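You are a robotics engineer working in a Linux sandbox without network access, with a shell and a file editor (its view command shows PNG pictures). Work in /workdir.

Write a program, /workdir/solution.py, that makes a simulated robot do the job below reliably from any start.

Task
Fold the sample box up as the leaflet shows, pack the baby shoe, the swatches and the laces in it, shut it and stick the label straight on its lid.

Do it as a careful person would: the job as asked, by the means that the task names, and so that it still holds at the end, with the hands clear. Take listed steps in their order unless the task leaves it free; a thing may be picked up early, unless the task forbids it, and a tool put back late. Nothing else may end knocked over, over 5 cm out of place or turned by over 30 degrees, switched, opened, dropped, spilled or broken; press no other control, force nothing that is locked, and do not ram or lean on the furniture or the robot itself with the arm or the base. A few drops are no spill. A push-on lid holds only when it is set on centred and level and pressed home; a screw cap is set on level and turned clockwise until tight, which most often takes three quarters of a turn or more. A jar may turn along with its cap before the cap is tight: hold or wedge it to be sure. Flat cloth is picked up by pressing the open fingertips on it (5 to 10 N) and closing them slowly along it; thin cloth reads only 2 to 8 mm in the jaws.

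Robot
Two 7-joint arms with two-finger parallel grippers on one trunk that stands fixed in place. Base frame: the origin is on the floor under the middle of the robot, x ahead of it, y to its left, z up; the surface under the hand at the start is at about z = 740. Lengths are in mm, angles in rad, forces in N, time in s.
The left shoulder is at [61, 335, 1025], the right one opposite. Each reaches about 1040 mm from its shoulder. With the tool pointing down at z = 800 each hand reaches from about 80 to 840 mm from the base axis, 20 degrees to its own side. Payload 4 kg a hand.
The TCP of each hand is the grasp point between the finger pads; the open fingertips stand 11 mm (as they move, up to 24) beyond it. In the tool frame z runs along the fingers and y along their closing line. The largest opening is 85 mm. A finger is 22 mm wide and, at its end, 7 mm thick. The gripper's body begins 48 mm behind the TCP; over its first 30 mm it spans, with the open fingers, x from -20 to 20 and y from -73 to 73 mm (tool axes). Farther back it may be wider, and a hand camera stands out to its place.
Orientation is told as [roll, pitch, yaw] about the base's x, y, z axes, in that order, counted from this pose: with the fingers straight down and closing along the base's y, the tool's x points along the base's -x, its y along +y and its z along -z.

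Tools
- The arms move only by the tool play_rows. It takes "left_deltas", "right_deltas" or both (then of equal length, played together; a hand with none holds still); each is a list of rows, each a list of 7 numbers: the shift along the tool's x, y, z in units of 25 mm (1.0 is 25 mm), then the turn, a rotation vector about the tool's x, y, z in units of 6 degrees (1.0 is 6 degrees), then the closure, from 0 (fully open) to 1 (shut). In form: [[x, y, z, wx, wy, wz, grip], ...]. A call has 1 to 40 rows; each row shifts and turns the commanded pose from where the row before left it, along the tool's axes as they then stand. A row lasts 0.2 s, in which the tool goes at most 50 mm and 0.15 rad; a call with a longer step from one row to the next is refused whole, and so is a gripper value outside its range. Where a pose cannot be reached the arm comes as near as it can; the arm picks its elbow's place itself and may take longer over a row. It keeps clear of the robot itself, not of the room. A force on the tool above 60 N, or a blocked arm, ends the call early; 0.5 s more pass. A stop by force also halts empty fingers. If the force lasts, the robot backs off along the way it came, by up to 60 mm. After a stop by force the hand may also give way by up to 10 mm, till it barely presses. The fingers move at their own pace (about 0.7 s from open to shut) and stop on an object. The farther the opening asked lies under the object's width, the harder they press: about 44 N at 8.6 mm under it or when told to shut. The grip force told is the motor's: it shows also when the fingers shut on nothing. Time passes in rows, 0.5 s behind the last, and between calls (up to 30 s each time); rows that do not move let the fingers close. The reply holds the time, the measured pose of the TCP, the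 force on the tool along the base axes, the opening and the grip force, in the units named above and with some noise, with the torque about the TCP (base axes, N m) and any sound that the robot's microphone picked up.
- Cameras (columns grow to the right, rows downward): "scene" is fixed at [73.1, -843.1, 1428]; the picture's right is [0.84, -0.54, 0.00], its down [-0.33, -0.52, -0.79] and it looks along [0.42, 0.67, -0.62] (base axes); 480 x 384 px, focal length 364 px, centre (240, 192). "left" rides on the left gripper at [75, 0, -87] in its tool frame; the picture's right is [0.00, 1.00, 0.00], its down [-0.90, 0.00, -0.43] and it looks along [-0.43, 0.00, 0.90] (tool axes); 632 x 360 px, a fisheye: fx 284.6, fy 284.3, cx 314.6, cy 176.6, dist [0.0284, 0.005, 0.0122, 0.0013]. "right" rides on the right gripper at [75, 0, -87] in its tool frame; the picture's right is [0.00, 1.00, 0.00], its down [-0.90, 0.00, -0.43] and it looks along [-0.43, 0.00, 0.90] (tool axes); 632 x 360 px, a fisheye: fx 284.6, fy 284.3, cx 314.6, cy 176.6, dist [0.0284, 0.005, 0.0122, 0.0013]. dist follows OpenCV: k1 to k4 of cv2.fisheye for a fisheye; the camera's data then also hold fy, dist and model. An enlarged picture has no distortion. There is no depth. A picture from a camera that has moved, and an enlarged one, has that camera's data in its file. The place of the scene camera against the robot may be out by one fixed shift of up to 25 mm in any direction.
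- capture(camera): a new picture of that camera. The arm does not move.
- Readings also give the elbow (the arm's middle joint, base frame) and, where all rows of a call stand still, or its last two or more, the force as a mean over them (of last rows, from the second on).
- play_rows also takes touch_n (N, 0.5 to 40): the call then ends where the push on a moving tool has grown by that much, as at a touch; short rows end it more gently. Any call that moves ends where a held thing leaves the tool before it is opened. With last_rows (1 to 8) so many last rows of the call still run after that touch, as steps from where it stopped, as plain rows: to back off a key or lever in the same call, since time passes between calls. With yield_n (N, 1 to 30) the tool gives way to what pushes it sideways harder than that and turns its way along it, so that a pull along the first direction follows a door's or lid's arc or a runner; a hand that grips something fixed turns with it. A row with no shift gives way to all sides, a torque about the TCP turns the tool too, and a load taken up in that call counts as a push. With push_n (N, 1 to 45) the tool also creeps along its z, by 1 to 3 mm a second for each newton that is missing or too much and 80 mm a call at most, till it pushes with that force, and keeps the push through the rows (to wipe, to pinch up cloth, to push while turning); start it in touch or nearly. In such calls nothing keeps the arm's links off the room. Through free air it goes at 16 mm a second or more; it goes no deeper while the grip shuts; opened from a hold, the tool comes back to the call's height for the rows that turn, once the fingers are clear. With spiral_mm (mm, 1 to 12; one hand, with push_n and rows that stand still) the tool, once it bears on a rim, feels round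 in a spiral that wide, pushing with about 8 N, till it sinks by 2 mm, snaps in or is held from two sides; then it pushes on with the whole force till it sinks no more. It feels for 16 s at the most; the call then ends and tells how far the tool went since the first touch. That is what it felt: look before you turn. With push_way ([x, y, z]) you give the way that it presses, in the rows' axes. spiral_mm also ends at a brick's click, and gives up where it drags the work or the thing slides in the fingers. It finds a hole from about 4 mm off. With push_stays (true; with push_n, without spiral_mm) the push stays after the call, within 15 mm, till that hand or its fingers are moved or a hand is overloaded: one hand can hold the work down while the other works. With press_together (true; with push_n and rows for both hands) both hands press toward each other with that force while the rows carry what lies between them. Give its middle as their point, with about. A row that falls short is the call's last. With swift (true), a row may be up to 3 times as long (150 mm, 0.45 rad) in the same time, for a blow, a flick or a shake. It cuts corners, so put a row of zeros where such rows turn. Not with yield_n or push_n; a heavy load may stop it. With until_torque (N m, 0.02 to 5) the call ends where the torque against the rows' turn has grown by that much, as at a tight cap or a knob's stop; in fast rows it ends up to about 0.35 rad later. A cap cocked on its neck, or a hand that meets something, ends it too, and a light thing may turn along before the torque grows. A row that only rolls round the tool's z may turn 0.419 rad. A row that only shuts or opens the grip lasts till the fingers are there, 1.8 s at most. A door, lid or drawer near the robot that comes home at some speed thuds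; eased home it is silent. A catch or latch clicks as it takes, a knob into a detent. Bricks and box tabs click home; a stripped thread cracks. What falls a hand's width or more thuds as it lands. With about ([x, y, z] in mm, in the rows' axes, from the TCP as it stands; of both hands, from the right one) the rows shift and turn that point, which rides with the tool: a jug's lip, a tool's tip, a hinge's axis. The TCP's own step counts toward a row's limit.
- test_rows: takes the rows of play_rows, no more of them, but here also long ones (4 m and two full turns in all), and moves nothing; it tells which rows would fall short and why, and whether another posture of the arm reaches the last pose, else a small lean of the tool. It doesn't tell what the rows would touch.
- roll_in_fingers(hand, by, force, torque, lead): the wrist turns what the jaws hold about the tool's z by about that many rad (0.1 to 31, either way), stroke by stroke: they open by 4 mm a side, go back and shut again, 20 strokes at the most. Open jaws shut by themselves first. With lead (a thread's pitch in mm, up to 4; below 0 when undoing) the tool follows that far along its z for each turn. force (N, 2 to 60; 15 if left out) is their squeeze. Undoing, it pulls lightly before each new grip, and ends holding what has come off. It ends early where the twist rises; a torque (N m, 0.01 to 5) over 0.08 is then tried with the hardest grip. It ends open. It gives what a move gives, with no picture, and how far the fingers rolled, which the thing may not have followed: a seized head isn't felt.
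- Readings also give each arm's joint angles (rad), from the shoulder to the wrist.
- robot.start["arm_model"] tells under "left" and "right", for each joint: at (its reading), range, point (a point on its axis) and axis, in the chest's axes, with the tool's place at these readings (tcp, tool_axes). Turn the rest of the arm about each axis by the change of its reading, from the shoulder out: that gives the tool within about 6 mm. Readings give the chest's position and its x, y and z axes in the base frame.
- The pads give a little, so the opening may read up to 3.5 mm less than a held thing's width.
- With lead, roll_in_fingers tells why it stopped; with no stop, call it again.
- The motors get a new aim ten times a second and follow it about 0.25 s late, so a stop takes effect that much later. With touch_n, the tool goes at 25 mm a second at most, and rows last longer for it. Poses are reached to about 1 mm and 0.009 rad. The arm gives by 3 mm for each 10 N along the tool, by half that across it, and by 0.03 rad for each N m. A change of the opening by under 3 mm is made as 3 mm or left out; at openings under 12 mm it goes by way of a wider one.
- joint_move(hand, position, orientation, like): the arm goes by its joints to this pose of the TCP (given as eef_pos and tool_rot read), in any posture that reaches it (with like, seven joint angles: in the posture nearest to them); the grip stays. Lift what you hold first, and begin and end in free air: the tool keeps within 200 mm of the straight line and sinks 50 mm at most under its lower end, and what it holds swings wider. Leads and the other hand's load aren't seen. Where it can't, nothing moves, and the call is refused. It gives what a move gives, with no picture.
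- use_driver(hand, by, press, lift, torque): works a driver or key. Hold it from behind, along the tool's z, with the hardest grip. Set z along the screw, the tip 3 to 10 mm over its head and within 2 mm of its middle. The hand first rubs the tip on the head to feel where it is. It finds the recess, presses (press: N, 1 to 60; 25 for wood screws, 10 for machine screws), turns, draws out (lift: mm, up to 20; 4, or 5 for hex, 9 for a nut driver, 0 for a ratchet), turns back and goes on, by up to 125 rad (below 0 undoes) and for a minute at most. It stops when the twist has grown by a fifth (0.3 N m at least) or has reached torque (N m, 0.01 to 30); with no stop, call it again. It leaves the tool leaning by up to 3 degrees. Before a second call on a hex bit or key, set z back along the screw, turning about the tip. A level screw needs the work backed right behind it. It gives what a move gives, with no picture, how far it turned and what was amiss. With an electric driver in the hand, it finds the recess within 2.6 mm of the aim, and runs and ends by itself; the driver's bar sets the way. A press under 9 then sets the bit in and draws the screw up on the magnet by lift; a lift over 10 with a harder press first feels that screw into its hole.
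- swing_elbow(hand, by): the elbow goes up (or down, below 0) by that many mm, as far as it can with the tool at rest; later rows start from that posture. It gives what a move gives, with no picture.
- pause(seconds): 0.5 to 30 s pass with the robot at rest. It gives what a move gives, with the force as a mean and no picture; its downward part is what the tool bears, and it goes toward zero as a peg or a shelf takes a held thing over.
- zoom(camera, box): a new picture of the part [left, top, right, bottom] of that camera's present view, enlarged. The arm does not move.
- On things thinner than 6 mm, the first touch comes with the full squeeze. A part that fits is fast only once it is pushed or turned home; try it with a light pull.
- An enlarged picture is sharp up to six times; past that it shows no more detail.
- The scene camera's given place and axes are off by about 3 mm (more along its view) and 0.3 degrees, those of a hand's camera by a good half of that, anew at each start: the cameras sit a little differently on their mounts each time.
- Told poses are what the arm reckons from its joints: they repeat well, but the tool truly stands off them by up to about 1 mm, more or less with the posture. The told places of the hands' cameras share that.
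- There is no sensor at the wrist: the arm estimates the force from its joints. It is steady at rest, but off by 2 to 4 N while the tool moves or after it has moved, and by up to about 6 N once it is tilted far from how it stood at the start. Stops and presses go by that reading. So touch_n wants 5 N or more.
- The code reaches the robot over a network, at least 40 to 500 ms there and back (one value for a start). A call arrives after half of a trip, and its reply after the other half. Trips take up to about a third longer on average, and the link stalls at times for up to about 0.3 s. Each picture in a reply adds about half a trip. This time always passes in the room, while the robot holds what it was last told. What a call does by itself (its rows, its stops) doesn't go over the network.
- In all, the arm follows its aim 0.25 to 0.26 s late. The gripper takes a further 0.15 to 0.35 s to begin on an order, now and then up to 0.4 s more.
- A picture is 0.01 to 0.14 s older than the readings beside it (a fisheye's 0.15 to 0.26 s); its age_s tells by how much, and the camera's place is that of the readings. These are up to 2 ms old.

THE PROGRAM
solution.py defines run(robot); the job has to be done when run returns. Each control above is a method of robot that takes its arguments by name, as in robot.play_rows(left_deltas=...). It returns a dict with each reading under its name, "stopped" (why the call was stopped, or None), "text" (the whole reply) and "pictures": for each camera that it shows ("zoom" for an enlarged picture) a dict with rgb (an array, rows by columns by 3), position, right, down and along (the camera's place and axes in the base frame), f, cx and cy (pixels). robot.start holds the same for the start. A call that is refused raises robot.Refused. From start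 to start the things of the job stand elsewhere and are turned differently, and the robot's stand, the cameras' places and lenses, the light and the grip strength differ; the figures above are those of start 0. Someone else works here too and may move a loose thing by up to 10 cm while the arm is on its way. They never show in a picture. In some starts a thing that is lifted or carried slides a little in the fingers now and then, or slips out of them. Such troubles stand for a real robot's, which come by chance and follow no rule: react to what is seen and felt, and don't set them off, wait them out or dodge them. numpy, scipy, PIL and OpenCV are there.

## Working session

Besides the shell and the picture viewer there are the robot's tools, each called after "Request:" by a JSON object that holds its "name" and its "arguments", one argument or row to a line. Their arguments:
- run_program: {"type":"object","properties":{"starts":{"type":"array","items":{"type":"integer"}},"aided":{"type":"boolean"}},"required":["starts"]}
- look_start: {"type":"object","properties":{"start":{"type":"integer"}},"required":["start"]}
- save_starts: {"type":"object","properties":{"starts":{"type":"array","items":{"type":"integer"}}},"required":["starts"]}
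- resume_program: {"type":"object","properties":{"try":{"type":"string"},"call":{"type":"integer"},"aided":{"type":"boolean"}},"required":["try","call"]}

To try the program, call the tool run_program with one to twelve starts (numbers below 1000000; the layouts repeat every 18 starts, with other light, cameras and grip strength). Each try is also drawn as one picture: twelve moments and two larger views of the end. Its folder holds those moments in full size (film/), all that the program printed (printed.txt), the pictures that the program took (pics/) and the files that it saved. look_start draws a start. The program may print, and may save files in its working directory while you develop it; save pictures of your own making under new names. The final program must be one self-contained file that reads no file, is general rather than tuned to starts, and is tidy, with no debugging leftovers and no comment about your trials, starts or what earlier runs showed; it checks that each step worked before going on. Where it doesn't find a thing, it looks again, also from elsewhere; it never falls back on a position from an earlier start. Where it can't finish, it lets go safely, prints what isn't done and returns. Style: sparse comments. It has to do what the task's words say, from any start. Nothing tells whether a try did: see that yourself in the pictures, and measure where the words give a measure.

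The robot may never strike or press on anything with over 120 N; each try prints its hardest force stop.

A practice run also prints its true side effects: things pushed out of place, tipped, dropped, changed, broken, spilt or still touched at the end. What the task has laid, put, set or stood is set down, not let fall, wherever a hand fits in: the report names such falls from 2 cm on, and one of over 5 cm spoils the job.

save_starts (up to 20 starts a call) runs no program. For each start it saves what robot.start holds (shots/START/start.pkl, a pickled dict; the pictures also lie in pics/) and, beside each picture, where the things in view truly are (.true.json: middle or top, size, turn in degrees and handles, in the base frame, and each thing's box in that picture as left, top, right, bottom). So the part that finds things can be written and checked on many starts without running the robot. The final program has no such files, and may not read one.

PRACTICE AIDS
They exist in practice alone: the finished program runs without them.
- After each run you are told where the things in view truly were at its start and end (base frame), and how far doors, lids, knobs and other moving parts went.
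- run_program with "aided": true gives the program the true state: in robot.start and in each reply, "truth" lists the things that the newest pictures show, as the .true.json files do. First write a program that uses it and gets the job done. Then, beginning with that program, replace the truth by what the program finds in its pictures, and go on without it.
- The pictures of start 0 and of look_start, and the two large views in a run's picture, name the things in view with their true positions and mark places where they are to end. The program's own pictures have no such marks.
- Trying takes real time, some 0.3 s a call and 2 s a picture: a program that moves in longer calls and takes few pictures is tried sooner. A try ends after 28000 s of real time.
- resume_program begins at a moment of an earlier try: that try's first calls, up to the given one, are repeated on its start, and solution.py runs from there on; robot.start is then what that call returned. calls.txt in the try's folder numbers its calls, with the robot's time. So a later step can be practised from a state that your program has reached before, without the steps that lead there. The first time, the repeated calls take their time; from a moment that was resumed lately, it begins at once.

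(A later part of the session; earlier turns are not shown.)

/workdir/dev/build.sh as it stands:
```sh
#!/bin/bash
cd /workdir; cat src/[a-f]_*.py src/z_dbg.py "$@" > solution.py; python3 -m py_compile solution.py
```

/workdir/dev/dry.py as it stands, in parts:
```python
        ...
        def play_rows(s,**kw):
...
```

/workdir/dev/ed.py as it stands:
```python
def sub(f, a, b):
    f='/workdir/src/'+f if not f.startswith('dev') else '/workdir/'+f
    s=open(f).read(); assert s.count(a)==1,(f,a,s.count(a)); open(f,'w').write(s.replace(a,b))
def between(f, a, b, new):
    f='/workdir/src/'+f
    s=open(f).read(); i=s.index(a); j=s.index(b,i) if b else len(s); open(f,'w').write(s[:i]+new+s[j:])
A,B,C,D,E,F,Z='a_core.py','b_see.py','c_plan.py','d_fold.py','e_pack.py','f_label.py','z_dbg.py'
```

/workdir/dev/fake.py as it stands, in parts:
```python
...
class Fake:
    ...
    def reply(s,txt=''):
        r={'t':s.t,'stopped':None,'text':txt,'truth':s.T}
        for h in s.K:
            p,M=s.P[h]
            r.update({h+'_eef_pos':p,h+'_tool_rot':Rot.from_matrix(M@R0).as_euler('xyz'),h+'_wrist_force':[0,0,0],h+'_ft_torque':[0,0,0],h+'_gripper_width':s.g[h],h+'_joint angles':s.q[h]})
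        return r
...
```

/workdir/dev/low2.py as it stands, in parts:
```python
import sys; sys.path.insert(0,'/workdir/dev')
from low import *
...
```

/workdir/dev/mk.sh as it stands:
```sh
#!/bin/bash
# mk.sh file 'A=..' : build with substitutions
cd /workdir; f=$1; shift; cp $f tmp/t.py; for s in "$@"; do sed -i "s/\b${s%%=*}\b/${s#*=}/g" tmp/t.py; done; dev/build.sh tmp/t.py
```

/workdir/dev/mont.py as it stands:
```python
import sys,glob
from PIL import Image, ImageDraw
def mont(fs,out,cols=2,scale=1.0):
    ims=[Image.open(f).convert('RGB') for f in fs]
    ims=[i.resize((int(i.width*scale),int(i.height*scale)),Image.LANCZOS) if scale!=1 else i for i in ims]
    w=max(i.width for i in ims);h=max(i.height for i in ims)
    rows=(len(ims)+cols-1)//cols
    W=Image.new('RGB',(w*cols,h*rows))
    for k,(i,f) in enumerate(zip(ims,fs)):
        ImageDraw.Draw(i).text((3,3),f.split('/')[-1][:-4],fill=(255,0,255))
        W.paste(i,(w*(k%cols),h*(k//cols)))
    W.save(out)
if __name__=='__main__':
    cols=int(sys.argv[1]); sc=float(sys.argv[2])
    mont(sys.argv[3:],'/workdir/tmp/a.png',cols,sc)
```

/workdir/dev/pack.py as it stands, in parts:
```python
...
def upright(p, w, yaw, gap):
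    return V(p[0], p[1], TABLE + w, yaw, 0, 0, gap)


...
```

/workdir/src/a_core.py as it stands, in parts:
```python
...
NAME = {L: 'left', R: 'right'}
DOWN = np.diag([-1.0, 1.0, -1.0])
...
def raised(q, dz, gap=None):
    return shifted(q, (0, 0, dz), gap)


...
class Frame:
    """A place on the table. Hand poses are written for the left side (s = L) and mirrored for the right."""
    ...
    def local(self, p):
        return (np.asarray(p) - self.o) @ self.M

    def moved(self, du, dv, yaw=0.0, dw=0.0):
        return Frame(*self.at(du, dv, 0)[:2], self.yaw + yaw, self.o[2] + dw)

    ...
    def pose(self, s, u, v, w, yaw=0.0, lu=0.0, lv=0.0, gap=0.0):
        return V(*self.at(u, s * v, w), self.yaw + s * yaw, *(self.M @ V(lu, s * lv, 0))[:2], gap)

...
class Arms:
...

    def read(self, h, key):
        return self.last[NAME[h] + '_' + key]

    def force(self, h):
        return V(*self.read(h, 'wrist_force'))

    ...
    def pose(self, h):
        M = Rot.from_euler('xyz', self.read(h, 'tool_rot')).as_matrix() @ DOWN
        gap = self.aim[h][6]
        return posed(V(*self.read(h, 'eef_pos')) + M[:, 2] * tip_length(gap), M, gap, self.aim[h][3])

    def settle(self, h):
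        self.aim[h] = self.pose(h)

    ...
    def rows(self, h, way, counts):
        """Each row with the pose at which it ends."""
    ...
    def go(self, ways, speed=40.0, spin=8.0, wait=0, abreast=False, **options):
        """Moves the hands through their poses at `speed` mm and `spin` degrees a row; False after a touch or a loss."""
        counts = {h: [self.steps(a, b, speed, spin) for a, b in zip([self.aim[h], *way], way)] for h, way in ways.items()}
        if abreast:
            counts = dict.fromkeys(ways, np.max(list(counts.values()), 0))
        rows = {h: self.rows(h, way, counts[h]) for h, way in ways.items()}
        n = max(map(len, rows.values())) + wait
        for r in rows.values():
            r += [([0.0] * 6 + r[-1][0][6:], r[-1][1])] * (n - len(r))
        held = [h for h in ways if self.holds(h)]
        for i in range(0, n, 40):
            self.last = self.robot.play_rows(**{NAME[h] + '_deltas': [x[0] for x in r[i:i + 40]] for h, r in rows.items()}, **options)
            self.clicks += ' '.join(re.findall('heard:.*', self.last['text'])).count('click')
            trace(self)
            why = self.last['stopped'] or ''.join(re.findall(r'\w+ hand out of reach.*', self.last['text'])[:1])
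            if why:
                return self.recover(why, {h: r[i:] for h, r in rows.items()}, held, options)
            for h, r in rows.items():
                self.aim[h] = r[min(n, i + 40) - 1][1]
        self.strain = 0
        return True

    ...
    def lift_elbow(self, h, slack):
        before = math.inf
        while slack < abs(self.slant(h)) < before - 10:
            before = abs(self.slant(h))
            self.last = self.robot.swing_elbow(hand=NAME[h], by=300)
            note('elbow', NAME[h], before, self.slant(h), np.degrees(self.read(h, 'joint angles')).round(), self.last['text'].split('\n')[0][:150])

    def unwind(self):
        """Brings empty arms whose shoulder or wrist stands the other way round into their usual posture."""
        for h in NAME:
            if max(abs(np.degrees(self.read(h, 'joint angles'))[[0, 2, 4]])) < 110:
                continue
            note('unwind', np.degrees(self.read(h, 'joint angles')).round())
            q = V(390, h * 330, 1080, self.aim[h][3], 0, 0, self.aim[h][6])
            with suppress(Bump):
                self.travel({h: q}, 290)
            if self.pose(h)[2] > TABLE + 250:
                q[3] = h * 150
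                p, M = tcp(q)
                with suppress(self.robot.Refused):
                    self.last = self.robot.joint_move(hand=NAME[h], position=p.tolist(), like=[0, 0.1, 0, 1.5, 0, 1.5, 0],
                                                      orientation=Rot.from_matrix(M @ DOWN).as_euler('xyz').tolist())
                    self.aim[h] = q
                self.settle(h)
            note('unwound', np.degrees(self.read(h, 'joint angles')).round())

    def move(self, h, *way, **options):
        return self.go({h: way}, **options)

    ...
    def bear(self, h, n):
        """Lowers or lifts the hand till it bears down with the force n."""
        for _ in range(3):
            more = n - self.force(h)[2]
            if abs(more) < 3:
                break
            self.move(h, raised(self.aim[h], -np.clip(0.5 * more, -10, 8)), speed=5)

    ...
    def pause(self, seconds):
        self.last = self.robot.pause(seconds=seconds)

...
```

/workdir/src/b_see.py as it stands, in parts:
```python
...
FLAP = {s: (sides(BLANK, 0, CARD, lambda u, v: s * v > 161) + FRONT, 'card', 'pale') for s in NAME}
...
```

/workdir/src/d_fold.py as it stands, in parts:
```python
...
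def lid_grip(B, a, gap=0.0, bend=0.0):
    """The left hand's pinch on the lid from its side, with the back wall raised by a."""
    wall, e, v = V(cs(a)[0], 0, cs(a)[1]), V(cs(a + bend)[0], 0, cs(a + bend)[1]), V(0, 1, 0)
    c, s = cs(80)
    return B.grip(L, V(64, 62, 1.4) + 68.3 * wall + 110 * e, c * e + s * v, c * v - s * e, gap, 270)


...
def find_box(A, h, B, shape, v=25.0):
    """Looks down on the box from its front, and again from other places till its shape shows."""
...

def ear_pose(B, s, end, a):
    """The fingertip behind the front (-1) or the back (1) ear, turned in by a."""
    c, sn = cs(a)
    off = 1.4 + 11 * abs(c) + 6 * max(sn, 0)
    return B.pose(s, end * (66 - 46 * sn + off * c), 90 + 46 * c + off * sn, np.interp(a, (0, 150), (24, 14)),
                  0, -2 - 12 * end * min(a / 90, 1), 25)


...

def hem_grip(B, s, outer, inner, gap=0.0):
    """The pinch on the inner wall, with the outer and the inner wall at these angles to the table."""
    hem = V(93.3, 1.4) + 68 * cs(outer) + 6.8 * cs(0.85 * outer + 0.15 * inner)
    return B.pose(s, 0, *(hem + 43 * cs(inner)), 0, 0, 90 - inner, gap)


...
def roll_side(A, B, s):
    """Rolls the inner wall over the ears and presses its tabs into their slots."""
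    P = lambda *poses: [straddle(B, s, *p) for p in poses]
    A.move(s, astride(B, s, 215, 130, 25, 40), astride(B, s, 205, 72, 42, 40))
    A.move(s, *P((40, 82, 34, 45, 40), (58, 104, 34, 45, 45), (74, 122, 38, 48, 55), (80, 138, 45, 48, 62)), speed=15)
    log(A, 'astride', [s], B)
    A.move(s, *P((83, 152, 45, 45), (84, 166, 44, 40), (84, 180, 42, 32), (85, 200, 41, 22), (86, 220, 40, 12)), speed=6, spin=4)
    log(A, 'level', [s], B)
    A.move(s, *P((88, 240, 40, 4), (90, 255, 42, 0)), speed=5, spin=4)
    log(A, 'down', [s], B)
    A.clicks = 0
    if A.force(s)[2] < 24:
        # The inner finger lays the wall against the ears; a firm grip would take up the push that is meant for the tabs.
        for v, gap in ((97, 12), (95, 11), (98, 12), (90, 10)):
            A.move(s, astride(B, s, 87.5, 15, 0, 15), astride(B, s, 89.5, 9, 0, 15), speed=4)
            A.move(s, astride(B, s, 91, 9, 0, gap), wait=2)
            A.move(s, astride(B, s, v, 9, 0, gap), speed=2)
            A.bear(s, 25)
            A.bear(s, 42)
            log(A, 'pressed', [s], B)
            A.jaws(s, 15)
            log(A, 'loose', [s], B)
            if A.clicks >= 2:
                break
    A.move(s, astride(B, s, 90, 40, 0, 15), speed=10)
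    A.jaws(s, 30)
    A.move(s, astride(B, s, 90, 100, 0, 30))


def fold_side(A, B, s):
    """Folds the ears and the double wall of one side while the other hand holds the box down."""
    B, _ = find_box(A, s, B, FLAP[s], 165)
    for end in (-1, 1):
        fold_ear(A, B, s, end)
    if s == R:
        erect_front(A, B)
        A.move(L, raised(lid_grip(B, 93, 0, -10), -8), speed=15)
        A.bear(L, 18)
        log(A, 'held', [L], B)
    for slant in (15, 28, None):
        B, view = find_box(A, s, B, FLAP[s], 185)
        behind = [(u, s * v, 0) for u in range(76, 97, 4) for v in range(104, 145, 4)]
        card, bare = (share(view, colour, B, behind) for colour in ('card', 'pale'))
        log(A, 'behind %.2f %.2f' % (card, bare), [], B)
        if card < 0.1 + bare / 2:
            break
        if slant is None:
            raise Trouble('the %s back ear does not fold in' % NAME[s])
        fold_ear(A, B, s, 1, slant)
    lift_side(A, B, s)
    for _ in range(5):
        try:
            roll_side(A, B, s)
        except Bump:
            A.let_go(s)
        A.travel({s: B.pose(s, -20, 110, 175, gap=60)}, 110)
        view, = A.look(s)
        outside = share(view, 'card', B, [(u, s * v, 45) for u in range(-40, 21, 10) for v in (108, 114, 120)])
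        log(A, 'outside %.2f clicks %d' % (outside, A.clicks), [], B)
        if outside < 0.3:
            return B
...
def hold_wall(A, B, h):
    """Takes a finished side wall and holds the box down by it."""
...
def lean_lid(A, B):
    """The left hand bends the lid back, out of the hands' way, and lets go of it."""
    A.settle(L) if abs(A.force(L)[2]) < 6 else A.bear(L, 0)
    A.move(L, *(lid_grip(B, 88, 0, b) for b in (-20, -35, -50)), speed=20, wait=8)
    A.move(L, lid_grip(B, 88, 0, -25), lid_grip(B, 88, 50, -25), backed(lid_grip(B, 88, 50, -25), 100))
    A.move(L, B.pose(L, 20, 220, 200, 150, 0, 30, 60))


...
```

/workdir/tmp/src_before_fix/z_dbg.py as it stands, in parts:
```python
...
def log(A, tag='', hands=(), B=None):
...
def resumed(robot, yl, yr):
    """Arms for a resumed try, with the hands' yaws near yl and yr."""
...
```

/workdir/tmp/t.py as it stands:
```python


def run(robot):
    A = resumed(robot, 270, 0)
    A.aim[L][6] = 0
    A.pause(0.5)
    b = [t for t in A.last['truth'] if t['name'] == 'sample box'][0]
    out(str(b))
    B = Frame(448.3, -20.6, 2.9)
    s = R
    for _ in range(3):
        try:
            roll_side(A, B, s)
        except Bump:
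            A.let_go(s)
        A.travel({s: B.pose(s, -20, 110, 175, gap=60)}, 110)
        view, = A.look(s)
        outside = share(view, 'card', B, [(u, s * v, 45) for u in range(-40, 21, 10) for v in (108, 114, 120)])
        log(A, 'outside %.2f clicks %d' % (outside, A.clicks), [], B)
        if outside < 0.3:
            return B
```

```bash
cd /workdir; python3 - <<'E'
import sys
sys.path.insert(0,'/workdir/dev')
from ed import *
sub(A,'''            self.last = self.robot.play_rows(**{NAME[h] + '_deltas': [x[0] for x in r[i:i + 40]] for h, r in rows.items()}, **options)
            self.clicks += ' '.join(re.findall('heard:.*', self.last['text'])).count('click')
''','''            self.take(self.robot.play_rows(**{NAME[h] + '_deltas': [x[0] for x in r[i:i + 40]] for h, r in rows.items()}, **options))
''')
sub(A,'''    def read(self, h, key):''','''    def take(self, reply):
        self.last = reply
        self.clicks += ' '.join(re.findall('heard:.*', reply['text'])).count('click')

    def read(self, h, key):''')
sub(A,"self.last = self.robot.swing_elbow(hand=NAME[h], by=300)","self.take(self.robot.swing_elbow(hand=NAME[h], by=300))")
sub(A,'''                    self.last = self.robot.joint_move(hand=NAME[h], position=p.tolist(), like=[0, 0.1, 0, 1.5, 0, 1.5, 0],
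                                                      orientation=Rot.from_matrix(M @ DOWN).as_euler('xyz').tolist())''','''                    self.take(self.robot.joint_move(hand=NAME[h], position=p.tolist(), like=[0, 0.1, 0, 1.5, 0, 1.5, 0],
                                                    orientation=Rot.from_matrix(M @ DOWN).as_euler('xyz').tolist()))''')
sub(A,"self.last = self.robot.pause(seconds=seconds)","self.take(self.robot.pause(seconds=seconds))")
sub(D,'''    A.clicks = 0
    if A.force(s)[2] < 24:''','''    if A.force(s)[2] < 24:''')
sub(D,'''def ear_pose(''','''def hold_lid(A, B, wall, bend):
    """The left hand holds the box down by its lid."""
    A.move(L, raised(lid_grip(B, wall, 0, bend), -8), speed=15)
    A.bear(L, 18)
    log(A, 'held', [L], B)


def find_side(A, B, s, v, wall, bend):
    """Finds the box by a flat side; a hand that holds the lid follows where it has slid, to keep the back wall upright."""
    F, view = find_box(A, s, B, FLAP[s], v)
    for _ in range(3):
        if s == L or abs(B.local(F.o)[0]) < 6:
            break
        hold_lid(A, F, wall, bend)
        B, (F, view) = F, find_box(A, s, F, FLAP[s], v)
    return F, view


def ear_pose(''')
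sub(D,"    B, _ = find_box(A, s, B, FLAP[s], 165)","    B, _ = find_side(A, B, s, 165, 88, -20)")
sub(D,'''        A.move(L, raised(lid_grip(B, 93, 0, -10), -8), speed=15)
        A.bear(L, 18)
        log(A, 'held', [L], B)
    for slant in (15, 28, None):
        B, view = find_box(A, s, B, FLAP[s], 185)''','''        hold_lid(A, B, 93, -10)
    for slant in (15, 28, None):
        B, view = find_side(A, B, s, 185, 93, -10)''')
sub(D,'''    for _ in range(5):
        try:
            roll_side(A, B, s)''','''    A.clicks = 0
    for attempt in range(6):
        try:
            roll_side(A, B, s)''')
sub(D,'''        if outside < 0.3:
            return B
''','''        if outside > 0.3:
            A.clicks = 0
        elif A.clicks >= 2:
            return B
        elif attempt > 2:
            print('The %s side stands, but its tabs were not both heard to click.' % NAME[s])
            return B
''')
E
cat > dev/t_ears.py <<'E'


def run(robot):
    A = resumed(robot, 270, -90)
    A.aim[L][6] = 0
    A.settle(L)
    B = fold_side(A, Frame(470, -10, 3), R)
    hold_wall(A, B, R)
    lean_lid(A, B)
E
dev/build.sh dev/t_ears.py
```

```text
(no output)
```

Request:
{"name": "resume_program", "arguments": {
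  "try": "089_start506",
  "call": 42,
  "aided": true
}}

```text
start 506: the program ran to its end; ended at 197 s after 63 calls; force stops 0; side effects: sample box right side is still touched; sample box right inner is still touched; picture: runs/093_start506/film.png
truly, at the start (base frame, mm): sample box middle [400.0, 37.0, 741.0], turned -74.0 degrees; baby shoe middle [383.0, -278.0, 762.0], turned -141.0 degrees; sample box inside top [404.0, 38.0, 743.0], turned -74.0 degrees; swatches middle [563.0, -266.0, 748.0], turned -74.0 degrees; laces middle [315.0, 320.0, 749.0], turned -136.0 degrees; label middle [537.0, 310.0, 815.0], turned -63.0 degrees; label feeder middle [569.0, 327.0, 777.0], turned -63.0 degrees; sample box left back ear middle [460.0, 177.0, 741.0], turned to 0.0 degrees (shut 90.0, open 0.0); sample box left lid wing middle [558.0, 193.0, 741.0], turned to 0.0 degrees (shut 90.0, open 0.0); sample box right wall top middle [445.0, -122.0, 741.0], turned to 0.0 degrees (shut 90.0, open 0.0); sample box right outer wall middle [435.0, -86.0, 741.0], turned to 0.0 degrees (shut 90.0, open 0.0); sample box right inner wall middle [455.0, -157.0, 741.0], turned to 0.0 degrees (shut 90.0, open 0.0); sample box left inner wall middle [345.0, 231.0, 741.0], turned to 0.0 degrees (shut 90.0, open 0.0); sample box left wall top middle [355.0, 195.0, 741.0], turned to 0.0 degrees (shut 90.0, open 0.0); sample box left outer wall middle [365.0, 159.0, 741.0], turned to 0.0 degrees (shut 90.0, open 0.0); sample box right back ear middle [525.0, -51.0, 741.0], turned to 0.0 degrees (shut 90.0, open 0.0)
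truly, at the end (base frame, mm): sample box middle [435.0, -27.0, 741.0], turned -89.0 degrees; baby shoe middle [379.0, -279.0, 762.0], turned -138.0 degrees; sample box inside top [439.0, -27.0, 743.0], turned -89.0 degrees; swatches middle [563.0, -266.0, 748.0], turned -74.0 degrees; laces middle [315.0, 320.0, 749.0], turned -136.0 degrees; label middle [537.0, 310.0, 815.0], turned -63.0 degrees; sample box right wall top middle [437.0, -116.0, 810.0], turned to 86.0 degrees (shut 90.0, open 0.0); sample box right inner wall middle [437.0, -113.0, 776.0], turned to 94.3 degrees (shut 90.0, open 0.0); sample box right outer wall middle [437.0, -120.0, 776.0], turned to 90.3 degrees (shut 90.0, open 0.0); sample box right front ear middle [401.0, -118.0, 775.0], turned to 89.9 degrees (shut 90.0, open 0.0); sample box right back ear middle [474.0, -116.0, 775.0], turned to 89.9 degrees (shut 90.0, open 0.0); sample box front wall middle [370.0, -28.0, 775.0], turned to 88.1 degrees (shut 90.0, open 0.0); sample box right lid wing middle [532.0, -132.0, 866.0], turned to -1.4 degrees (shut 90.0, open 0.0); sample box back wall middle [500.0, -25.0, 776.0], turned to 87.7 degrees (shut 90.0, open 0.0); sample box lid middle [529.0, -25.0, 866.0], turned to -23.5 degrees (shut 90.0, open 0.0); sample box left lid wing middle [526.0, 83.0, 867.0], turned to 0.3 degrees (shut 90.0, open 0.0)
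truly, parts that move: sample box left back ear turns from 90 (shut) to 0 (open) degrees: 0 at the start, 0 to 0.2 on the way, 0.2 at the end; sample box left lid wing turns from 90 (shut) to 0 (open) degrees: 0 at the start, -0.4 to 0.8 on the way, 0.3 at the end; sample box right wall top turns from 90 (shut) to 0 (open) degrees: 0 at the start, -0.6 to 89.6 on the way, 86 at the end; sample box right outer wall turns from 90 (shut) to 0 (open) degrees: 0 at the start, -1.7 to 90.4 on the way, 90.3 at the end; sample box right inner wall turns from 90 (shut) to 0 (open) degrees: 0 at the start, 0 to 132.8 on the way, 94.3 at the end; sample box left inner wall turns from 90 (shut) to 0 (open) degrees: 0 at the start, 0 to 0 on the way, 0 at the end; sample box left wall top turns from 90 (shut) to 0 (open) degrees: 0 at the start, 0 to 0 on the way, -0 at the end; sample box left outer wall turns from 90 (shut) to 0 (open) degrees: 0 at the start, 0 to 0.1 on the way, 0.1 at the end
```

```bash
cd /workdir; cat $(ls -d runs/* | tail -1)/log.txt | sed 's/e[-0-9]* j[-0-9,|]*//g' | cut -c1-200
```

```text
   spot shape 0.6 0.79 (460.4,-15.0,2.7) T(462,-15,3)
box t95 box2,-0,0/0 B80 Lid-11
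held t96 l[108.9 62.2 167.7] d[-1 -0 -4] f[6 2 17]  w3.2 box-10,-4,-1/0
   spot shape 0.6 0.83 (448.3,-19.2,2.7) T(451,-19,2)
box t98 box3,0,-1/0
held t100 l[109.3 62.7 168.3] d[-2 -1 -5] f[6 4 18]  w3.2 box-5,-3,-1/0 B83 Lid-16
   spot shape 0.7 0.80 (442.1,-22.3,2.1) T(443,-22,2)
box t102 box1,0,-0/0
held t103 l[108.5 62.7 167.8] d[-1 -1 -4] f[4 5 17]  w3.2 box-6,-4,-0/0
   spot shape 0.7 0.81 (435.5,-26.0,2.0) T(436,-26,2)
box t105 box1,-0,0/0
ear t112 r[-47.1 -46.5 14.2] d[1 0 -0] f[1 2 -1]  box-0,0,0/0 F77 RFe169
ear t120 r[46.2 -45.2 14.0] d[0 -1 -0] f[-3 -1 0]  box-1,0,0/0 B81 Lid-14 RFe94 RBe172
held t130 l[74.3 65.5 175.0] d[-0 -3 -4] f[2 10 21]  w3.2 box-1,-1,0/0 F84 B92 Lid-10 RBe95
   spot shape 0.6 0.83 (432.7,-27.0,1.9) T(434,-27,2)
box t133 box1,-0,0/0
behind 0.00 0.99 t133 box1,-0,0/0
push -1.3 t137 r[-0.8 -239.3 0.0] d[0 8 -1] f[-0 -12 4]  l[76.1 65.7 175.1] d[0 -3 -4] f[2 9 20]  w3.2 box1,-0,0/0
peeled t140 r[-1.4 -172.6 63.3] d[0 -0 -0] f[-1 -3 2]  box0,0,0/0 RT11 RI81
hem t144 r[0.5 -185.8 42.0] d[-1 -1 -1] f[-1 1 1]  w3.2 box0,0,0/0 RO3 RT5 RI56
let go t149 r[0.1 -157.6 143.2] d[-0 -0 -1] f[1 2 -0]  w40.0 box0,-3,0/0 RO36 RT0 RI35
astride t154 r[27.9 -93.0 84.5] d[0 -1 -1] f[-1 3 0]  w62.1 box0,-3,0/0 RO83 RT4 RI52
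level t157 r[28.2 -82.1 51.7] d[-0 -0 -2] f[-2 -0 1]  w33.6 box-1,-3,0/0 RO90 RT10 RI120
down t159 r[28.3 -88.3 45.5] d[-0 1 -7] f[-1 -4 12]  w18.9 box-1,-3,0/0 RFe90 RBe92 RT25 RI133
 !! t165 stopped in row 3 (right hand): the held thing left the tool; the commanded pose is now the measured one
 !! t168 heard: click, click
pressed t170 r[28.2 -93.0 6.5] d[-0 -4 -20] f[-7 -0 42]  w11.5 box-1,-4,0/0 B90 Lid-7 RBe90 RT90 RI91
loose t172 r[27.7 -93.9 7.4] d[0 -3 -21] f[1 -1 -0]  w14.4 box-1,-4,0/0 RT87
outside 0.00 clicks 2 t179 box-1,-4,0/0 RI93
wall held t185 r[-10.1 -91.7 47.6] d[0 2 -9] f[-6 -5 20]  w9.6 l[77.3 63.5 174.5] d[-1 -0 -4] f[0 3 7]  w2.9 box-1,-2,0/0 F88
```

```bash
cd /workdir; python3 - <<'E'
import sys
sys.path.insert(0,'/workdir/dev')
from ed import *
between(D,'def hold_lid(','def ear_pose(','')
sub(D,"    B, _ = find_side(A, B, s, 165, 88, -20)\n","    B, _ = find_box(A, s, B, FLAP[s], 165)\n    A.bear(-s, 18)\n")
sub(D,'''        hold_lid(A, B, 93, -10)
    for slant in (15, 28, None):
        B, view = find_side(A, B, s, 185, 93, -10)''','''        A.move(L, raised(lid_grip(B, 93, 0, -10), -8), speed=15)
        A.bear(L, 18)
        log(A, 'held', [L], B)
    held = B
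    for slant in (15, 28, None):
        B, view = find_box(A, s, B, FLAP[s], 185)
        slid = -held.local(B.o)[0]
        if s == R and slid > 5:
            push_back(A, B, slid)
            B, view = find_box(A, s, B.moved(slid, 0), FLAP[s], 185)''')
sub(D,'''def hem_grip(''','''def push_back(A, B, d):
    """Pushes a box that has slid forward back under the lid that the left hand holds, so that the back wall stands upright."""
    way = [B.pose(R, u, 0, w, 0, 0, 10) for u, w in ((-60, 110), (-110, 95), (-100, 8), (d - 72, 8))]
    A.move(R, *way[:3], speed=30)
    A.move(R, way[3], speed=5, wait=3)
    log(A, 'pushed back', [R, L], B)
    A.bear(L, 18)
    A.move(R, way[2], way[1], speed=15)


def hem_grip(''')
E
cat > dev/t_ears.py <<'E'


def run(robot):
    A = resumed(robot, 270, -90)
    A.aim[L][6] = 0
    A.settle(L)
    real = A.bear

    def skip(h, n):
        A.bear = real

    if SKIP:
        A.bear = skip
    B = fold_side(A, Frame(470, -10, 3), R)
E
dev/mk.sh dev/t_ears.py SKIP=1
```

```text
(no output)
```

Request:
{"name": "resume_program", "arguments": {
  "try": "089_start506",
  "call": 42,
  "aided": true
}}

```text
start 506: the program ran to its end; ended at 182 s after 49 calls; force stops 0; side effects: sample box lid is still touched; sample box left dust is still touched; picture: runs/094_start506/film.png
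truly, at the start (base frame, mm): sample box middle [400.0, 37.0, 741.0], turned -74.0 degrees; baby shoe middle [383.0, -278.0, 762.0], turned -141.0 degrees; sample box inside top [404.0, 38.0, 743.0], turned -74.0 degrees; swatches middle [563.0, -266.0, 748.0], turned -74.0 degrees; laces middle [315.0, 320.0, 749.0], turned -136.0 degrees; label middle [537.0, 310.0, 815.0], turned -63.0 degrees; label feeder middle [569.0, 327.0, 777.0], turned -63.0 degrees; sample box left back ear middle [460.0, 177.0, 741.0], turned to 0.0 degrees (shut 90.0, open 0.0); sample box left lid wing middle [558.0, 193.0, 741.0], turned to 0.0 degrees (shut 90.0, open 0.0); sample box right wall top middle [445.0, -122.0, 741.0], turned to 0.0 degrees (shut 90.0, open 0.0); sample box right outer wall middle [435.0, -86.0, 741.0], turned to 0.0 degrees (shut 90.0, open 0.0); sample box right inner wall middle [455.0, -157.0, 741.0], turned to 0.0 degrees (shut 90.0, open 0.0); sample box left inner wall middle [345.0, 231.0, 741.0], turned to 0.0 degrees (shut 90.0, open 0.0); sample box left wall top middle [355.0, 195.0, 741.0], turned to 0.0 degrees (shut 90.0, open 0.0); sample box left outer wall middle [365.0, 159.0, 741.0], turned to 0.0 degrees (shut 90.0, open 0.0); sample box right back ear middle [525.0, -51.0, 741.0], turned to 0.0 degrees (shut 90.0, open 0.0)
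truly, at the end (base frame, mm): sample box middle [458.0, -21.0, 742.0], turned -87.0 degrees; baby shoe middle [383.0, -278.0, 762.0], turned -141.0 degrees; sample box inside top [462.0, -21.0, 744.0], turned -87.0 degrees; swatches middle [563.0, -266.0, 748.0], turned -74.0 degrees; laces middle [315.0, 320.0, 749.0], turned -136.0 degrees; label middle [537.0, 310.0, 815.0], turned -63.0 degrees; sample box left lid wing middle [525.0, 91.0, 872.0], turned to -0.5 degrees (shut 90.0, open 0.0); sample box tuck flap middle [541.0, -15.0, 964.0], turned to 0.2 degrees (shut 90.0, open 0.0); sample box lid middle [530.0, -17.0, 872.0], turned to -7.4 degrees (shut 90.0, open 0.0); sample box right lid wing middle [536.0, -124.0, 873.0], turned to -1.4 degrees (shut 90.0, open 0.0); sample box right wall top middle [463.0, -111.0, 811.0], turned to 83.5 degrees (shut 90.0, open 0.0); sample box left back ear middle [516.0, 101.0, 774.0], turned to 0.2 degrees (shut 90.0, open 0.0); sample box right inner wall middle [463.0, -107.0, 778.0], turned to 95.8 degrees (shut 90.0, open 0.0); sample box right outer wall middle [463.0, -114.0, 777.0], turned to 89.6 degrees (shut 90.0, open 0.0); sample box right front ear middle [427.0, -113.0, 776.0], turned to 89.6 degrees (shut 90.0, open 0.0); sample box right back ear middle [498.0, -109.0, 775.0], turned to 89.6 degrees (shut 90.0, open 0.0)
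truly, parts that move: sample box left back ear turns from 90 (shut) to 0 (open) degrees: 0 at the start, 0 to 0.2 on the way, 0.2 at the end; sample box left lid wing turns from 90 (shut) to 0 (open) degrees: 0 at the start, -1.1 to 0.7 on the way, -0.5 at the end; sample box right wall top turns from 90 (shut) to 0 (open) degrees: 0 at the start, -0.2 to 89.4 on the way, 83.5 at the end; sample box right outer wall turns from 90 (shut) to 0 (open) degrees: 0 at the start, 0 to 90.4 on the way, 89.6 at the end; sample box right inner wall turns from 90 (shut) to 0 (open) degrees: 0 at the start, 0 to 130.1 on the way, 95.8 at the end; sample box left inner wall turns from 90 (shut) to 0 (open) degrees: 0 at the start, 0 to 0 on the way, 0 at the end; sample box left wall top turns from 90 (shut) to 0 (open) degrees: 0 at the start, 0 to 0 on the way, 0 at the end; sample box left outer wall turns from 90 (shut) to 0 (open) degrees: 0 at the start, 0 to 0.3 on the way, 0.3 at the end
```

```bash
cd /workdir; cat $(ls -d runs/* | tail -1)/log.txt | sed 's/e[-0-9]* j[-0-9,|]*//g' | cut -c1-200
```

```text
   spot shape 0.6 0.80 (460.3,-14.9,2.7) T(462,-15,3)
box t95 box2,-0,0/0 B80 Lid-11
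ear t102 r[-46.6 -46.8 13.4] d[0 1 1] f[0 2 1]  box-13,2,-1/0 F80 B70 Lid-2 RFe154
ear t110 r[42.8 -48.4 12.9] d[4 2 1] f[-6 -3 2]  box-8,3,0/0 RFe85 RBe172
held t118 l[73.9 63.3 175.8] d[-0 -1 -5] f[2 5 19]  w3.2 box-11,-4,0/0 F84 B84 RBe96
   spot shape 0.6 0.82 (448.1,-19.0,2.9) T(450,-19,3)
box t121 box2,-0,0/0
pushed back t128 r[-65.2 -2.0 8.3] d[6 2 -0] f[-10 -3 4]  l[86.4 66.2 176.0] d[0 -1 -5] f[2 5 18]  w3.2 box13,-2,1/0 F92 B92 Lid-8
   spot shape 0.6 0.76 (460.1,-20.1,3.9) T(461,-20,4)
box t133 box1,0,0/0
behind 0.00 0.92 t133 box1,0,0/0
push -1.6 t137 r[-0.7 -239.0 -0.1] d[-0 8 -1] f[-0 -12 5]  l[75.4 66.4 175.9] d[0 -1 -5] f[1 5 18]  w3.2 box1,0,0/0
peeled t141 r[-1.6 -171.7 62.9] d[0 -1 -0] f[1 -1 2]  box1,2,-1/0 RT10 RI82
hem t144 r[0.2 -185.5 42.3] d[-0 -1 -1] f[-0 3 -0]  w3.2 box1,1,-1/0 RO2 RT4 RI57
let go t150 r[-0.0 -156.8 142.5] d[0 -1 -1] f[0 1 -1]  w40.0 box-0,0,0/0 RO34 RT1 RI35
astride t154 r[27.2 -91.9 84.7] d[1 -2 -1] f[-1 2 -1]  w61.4 box-0,0,0/0 RFe88 RO81 RT5 RI54
level t158 r[27.2 -80.9 51.9] d[1 -2 -2] f[1 2 1]  w33.3 box-0,0,-1/0 RO88 RT10 RI121
down t160 r[27.7 -86.1 44.4] d[0 -2 -6] f[-2 -1 8]  w18.2 box-0,0,-1/0 RFe90 RBe92 RO90 RT30 RI130
 !! t163 stopped in row 8 (right hand): the held thing left the tool; the commanded pose is now the measured one
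 !! t167 stopped in row 3 (right hand): the held thing left the tool; the commanded pose is now the measured one
 !! t170 heard: click, click
pressed t172 r[28.8 -93.3 6.4] d[-1 -4 -20] f[-4 0 41]  w13.1 box-0,-3,-1/0 RBe90 RT89 RI91
loose t174 r[27.2 -93.3 7.3] d[1 -4 -21] f[2 1 0]  w13.1 box-0,-1,-1/0
outside 0.00 clicks 2 t182 box-2,-1,-1/0 RT84 RI96
```

View /workdir/runs/089_start509/film.png

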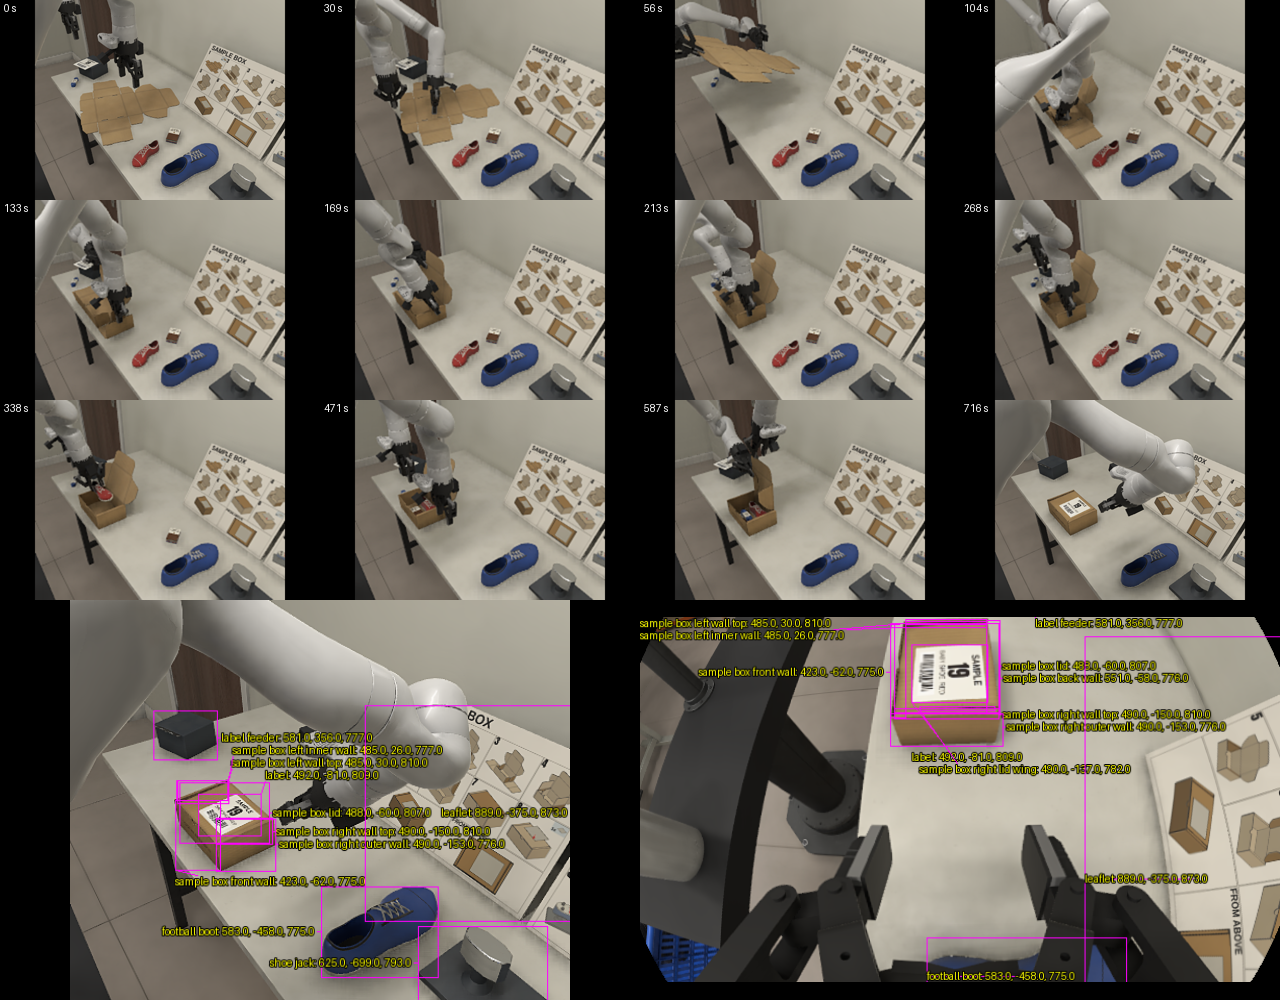

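```bash
cd /workdir; grep capture runs/089_start509/calls.txt | awk '{printf "%s:%s ", $1,$2}'; echo; grep capture runs/089_start510/calls.txt | awk '{printf "%s:%s ", $1,$2}'; ls runs/089_start509/pics/*.png | sed 's/.*\///' | tr '\n' ' '
```

```text
3:9.2 4:9.6 7:16.1 8:16.4 11:25.1 12:25.4 16:30.1 23:42.5 45:97.2 57:125.1 84:175.2 95:198.6 102:219.0 129:267.9 140:283.8 144:291.8 147:295.1 158:316.1 162:324.3 174:353.4 178:357.6 182:364.0 194:389.0 199:396.6 203:404.5 214:427.0 218:434.9 221:438.1 224:448.3 225:448.7 231:470.7 246:492.2 250:499.1 262:521.5 280:563.0 304:621.6 307:631.1 311:641.0 323:666.8 332:683.4 339:712.1 
3:9.4 4:9.7 7:16.9 8:17.3 12:27.7 13:28.0 17:32.6 24:44.7 45:101.2 57:130.5 84:179.8 95:204.2 102:223.7 130:272.6 140:288.1 144:296.7 156:326.4 160:330.5 164:338.0 176:363.6 181:370.8 185:377.1 197:401.9 215:445.5 240:505.9 243:515.2 247:525.6 259:550.8 268:567.3 275:595.8 000_left.png 000_right.png 000_scene.png 004_left.png 005_right.png 009_left.png 010_right.png 014_left.png 015_right.png 020_right.png 028_right.png 058_right.png 074_right.png 106_right.png 120_left.png 128_left.png 158_left.png 171_right.png 175_right.png 178_right.png 191_right.png 195_right.png 208_right.png 213_right.png 217_right.png 230_right.png 236_left.png 240_left.png 252_left.png 256_left.png 259_left.png 263_left.png 264_right.png 271_left.png 286_left.png 291_left.png 303_left.png 323_right.png 349_right.png 352_right.png 356_left.png 369_right.png 378_right.png 386_right.png 
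```

```bash
cd /workdir; python3 dev/mont.py 3 0.67 runs/089_start509/pics/{236,240,252,256,259,263,271,286,291}_left.png
```

```text
(no output)
```

View /workdir/tmp/a.png

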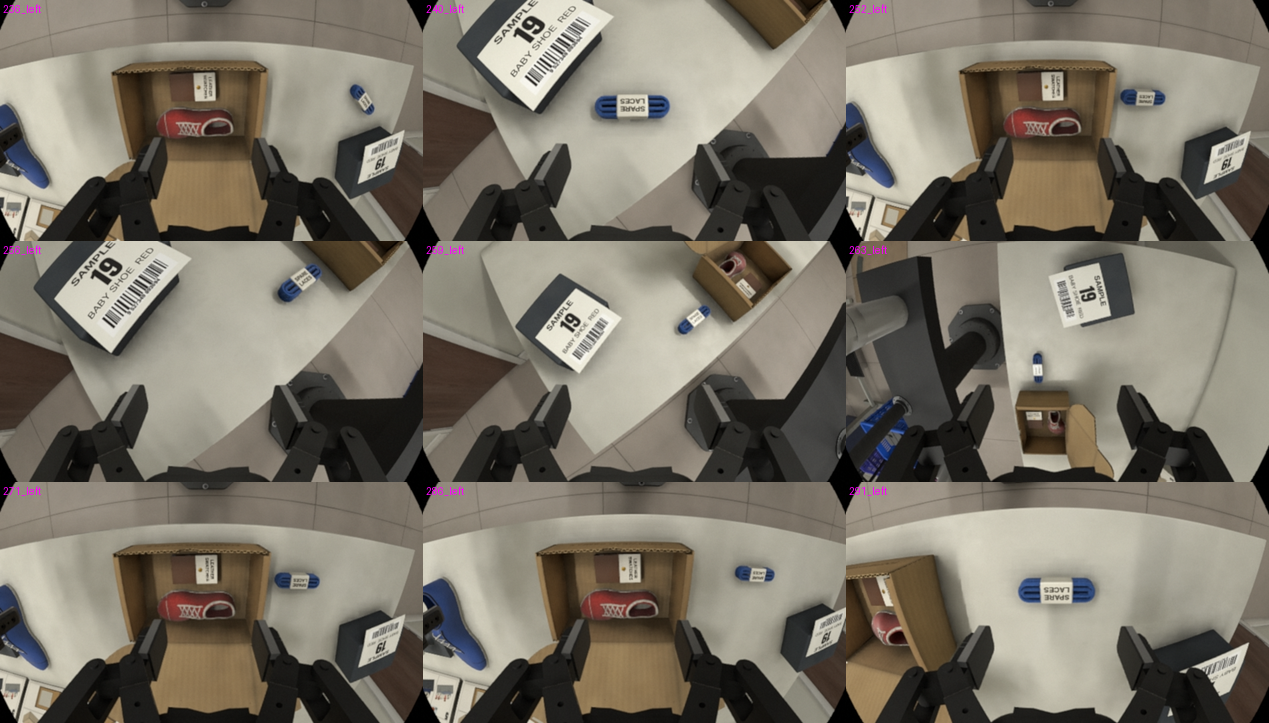

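```bash
cd /workdir; dev/build.sh
```

```text
(no output)
```

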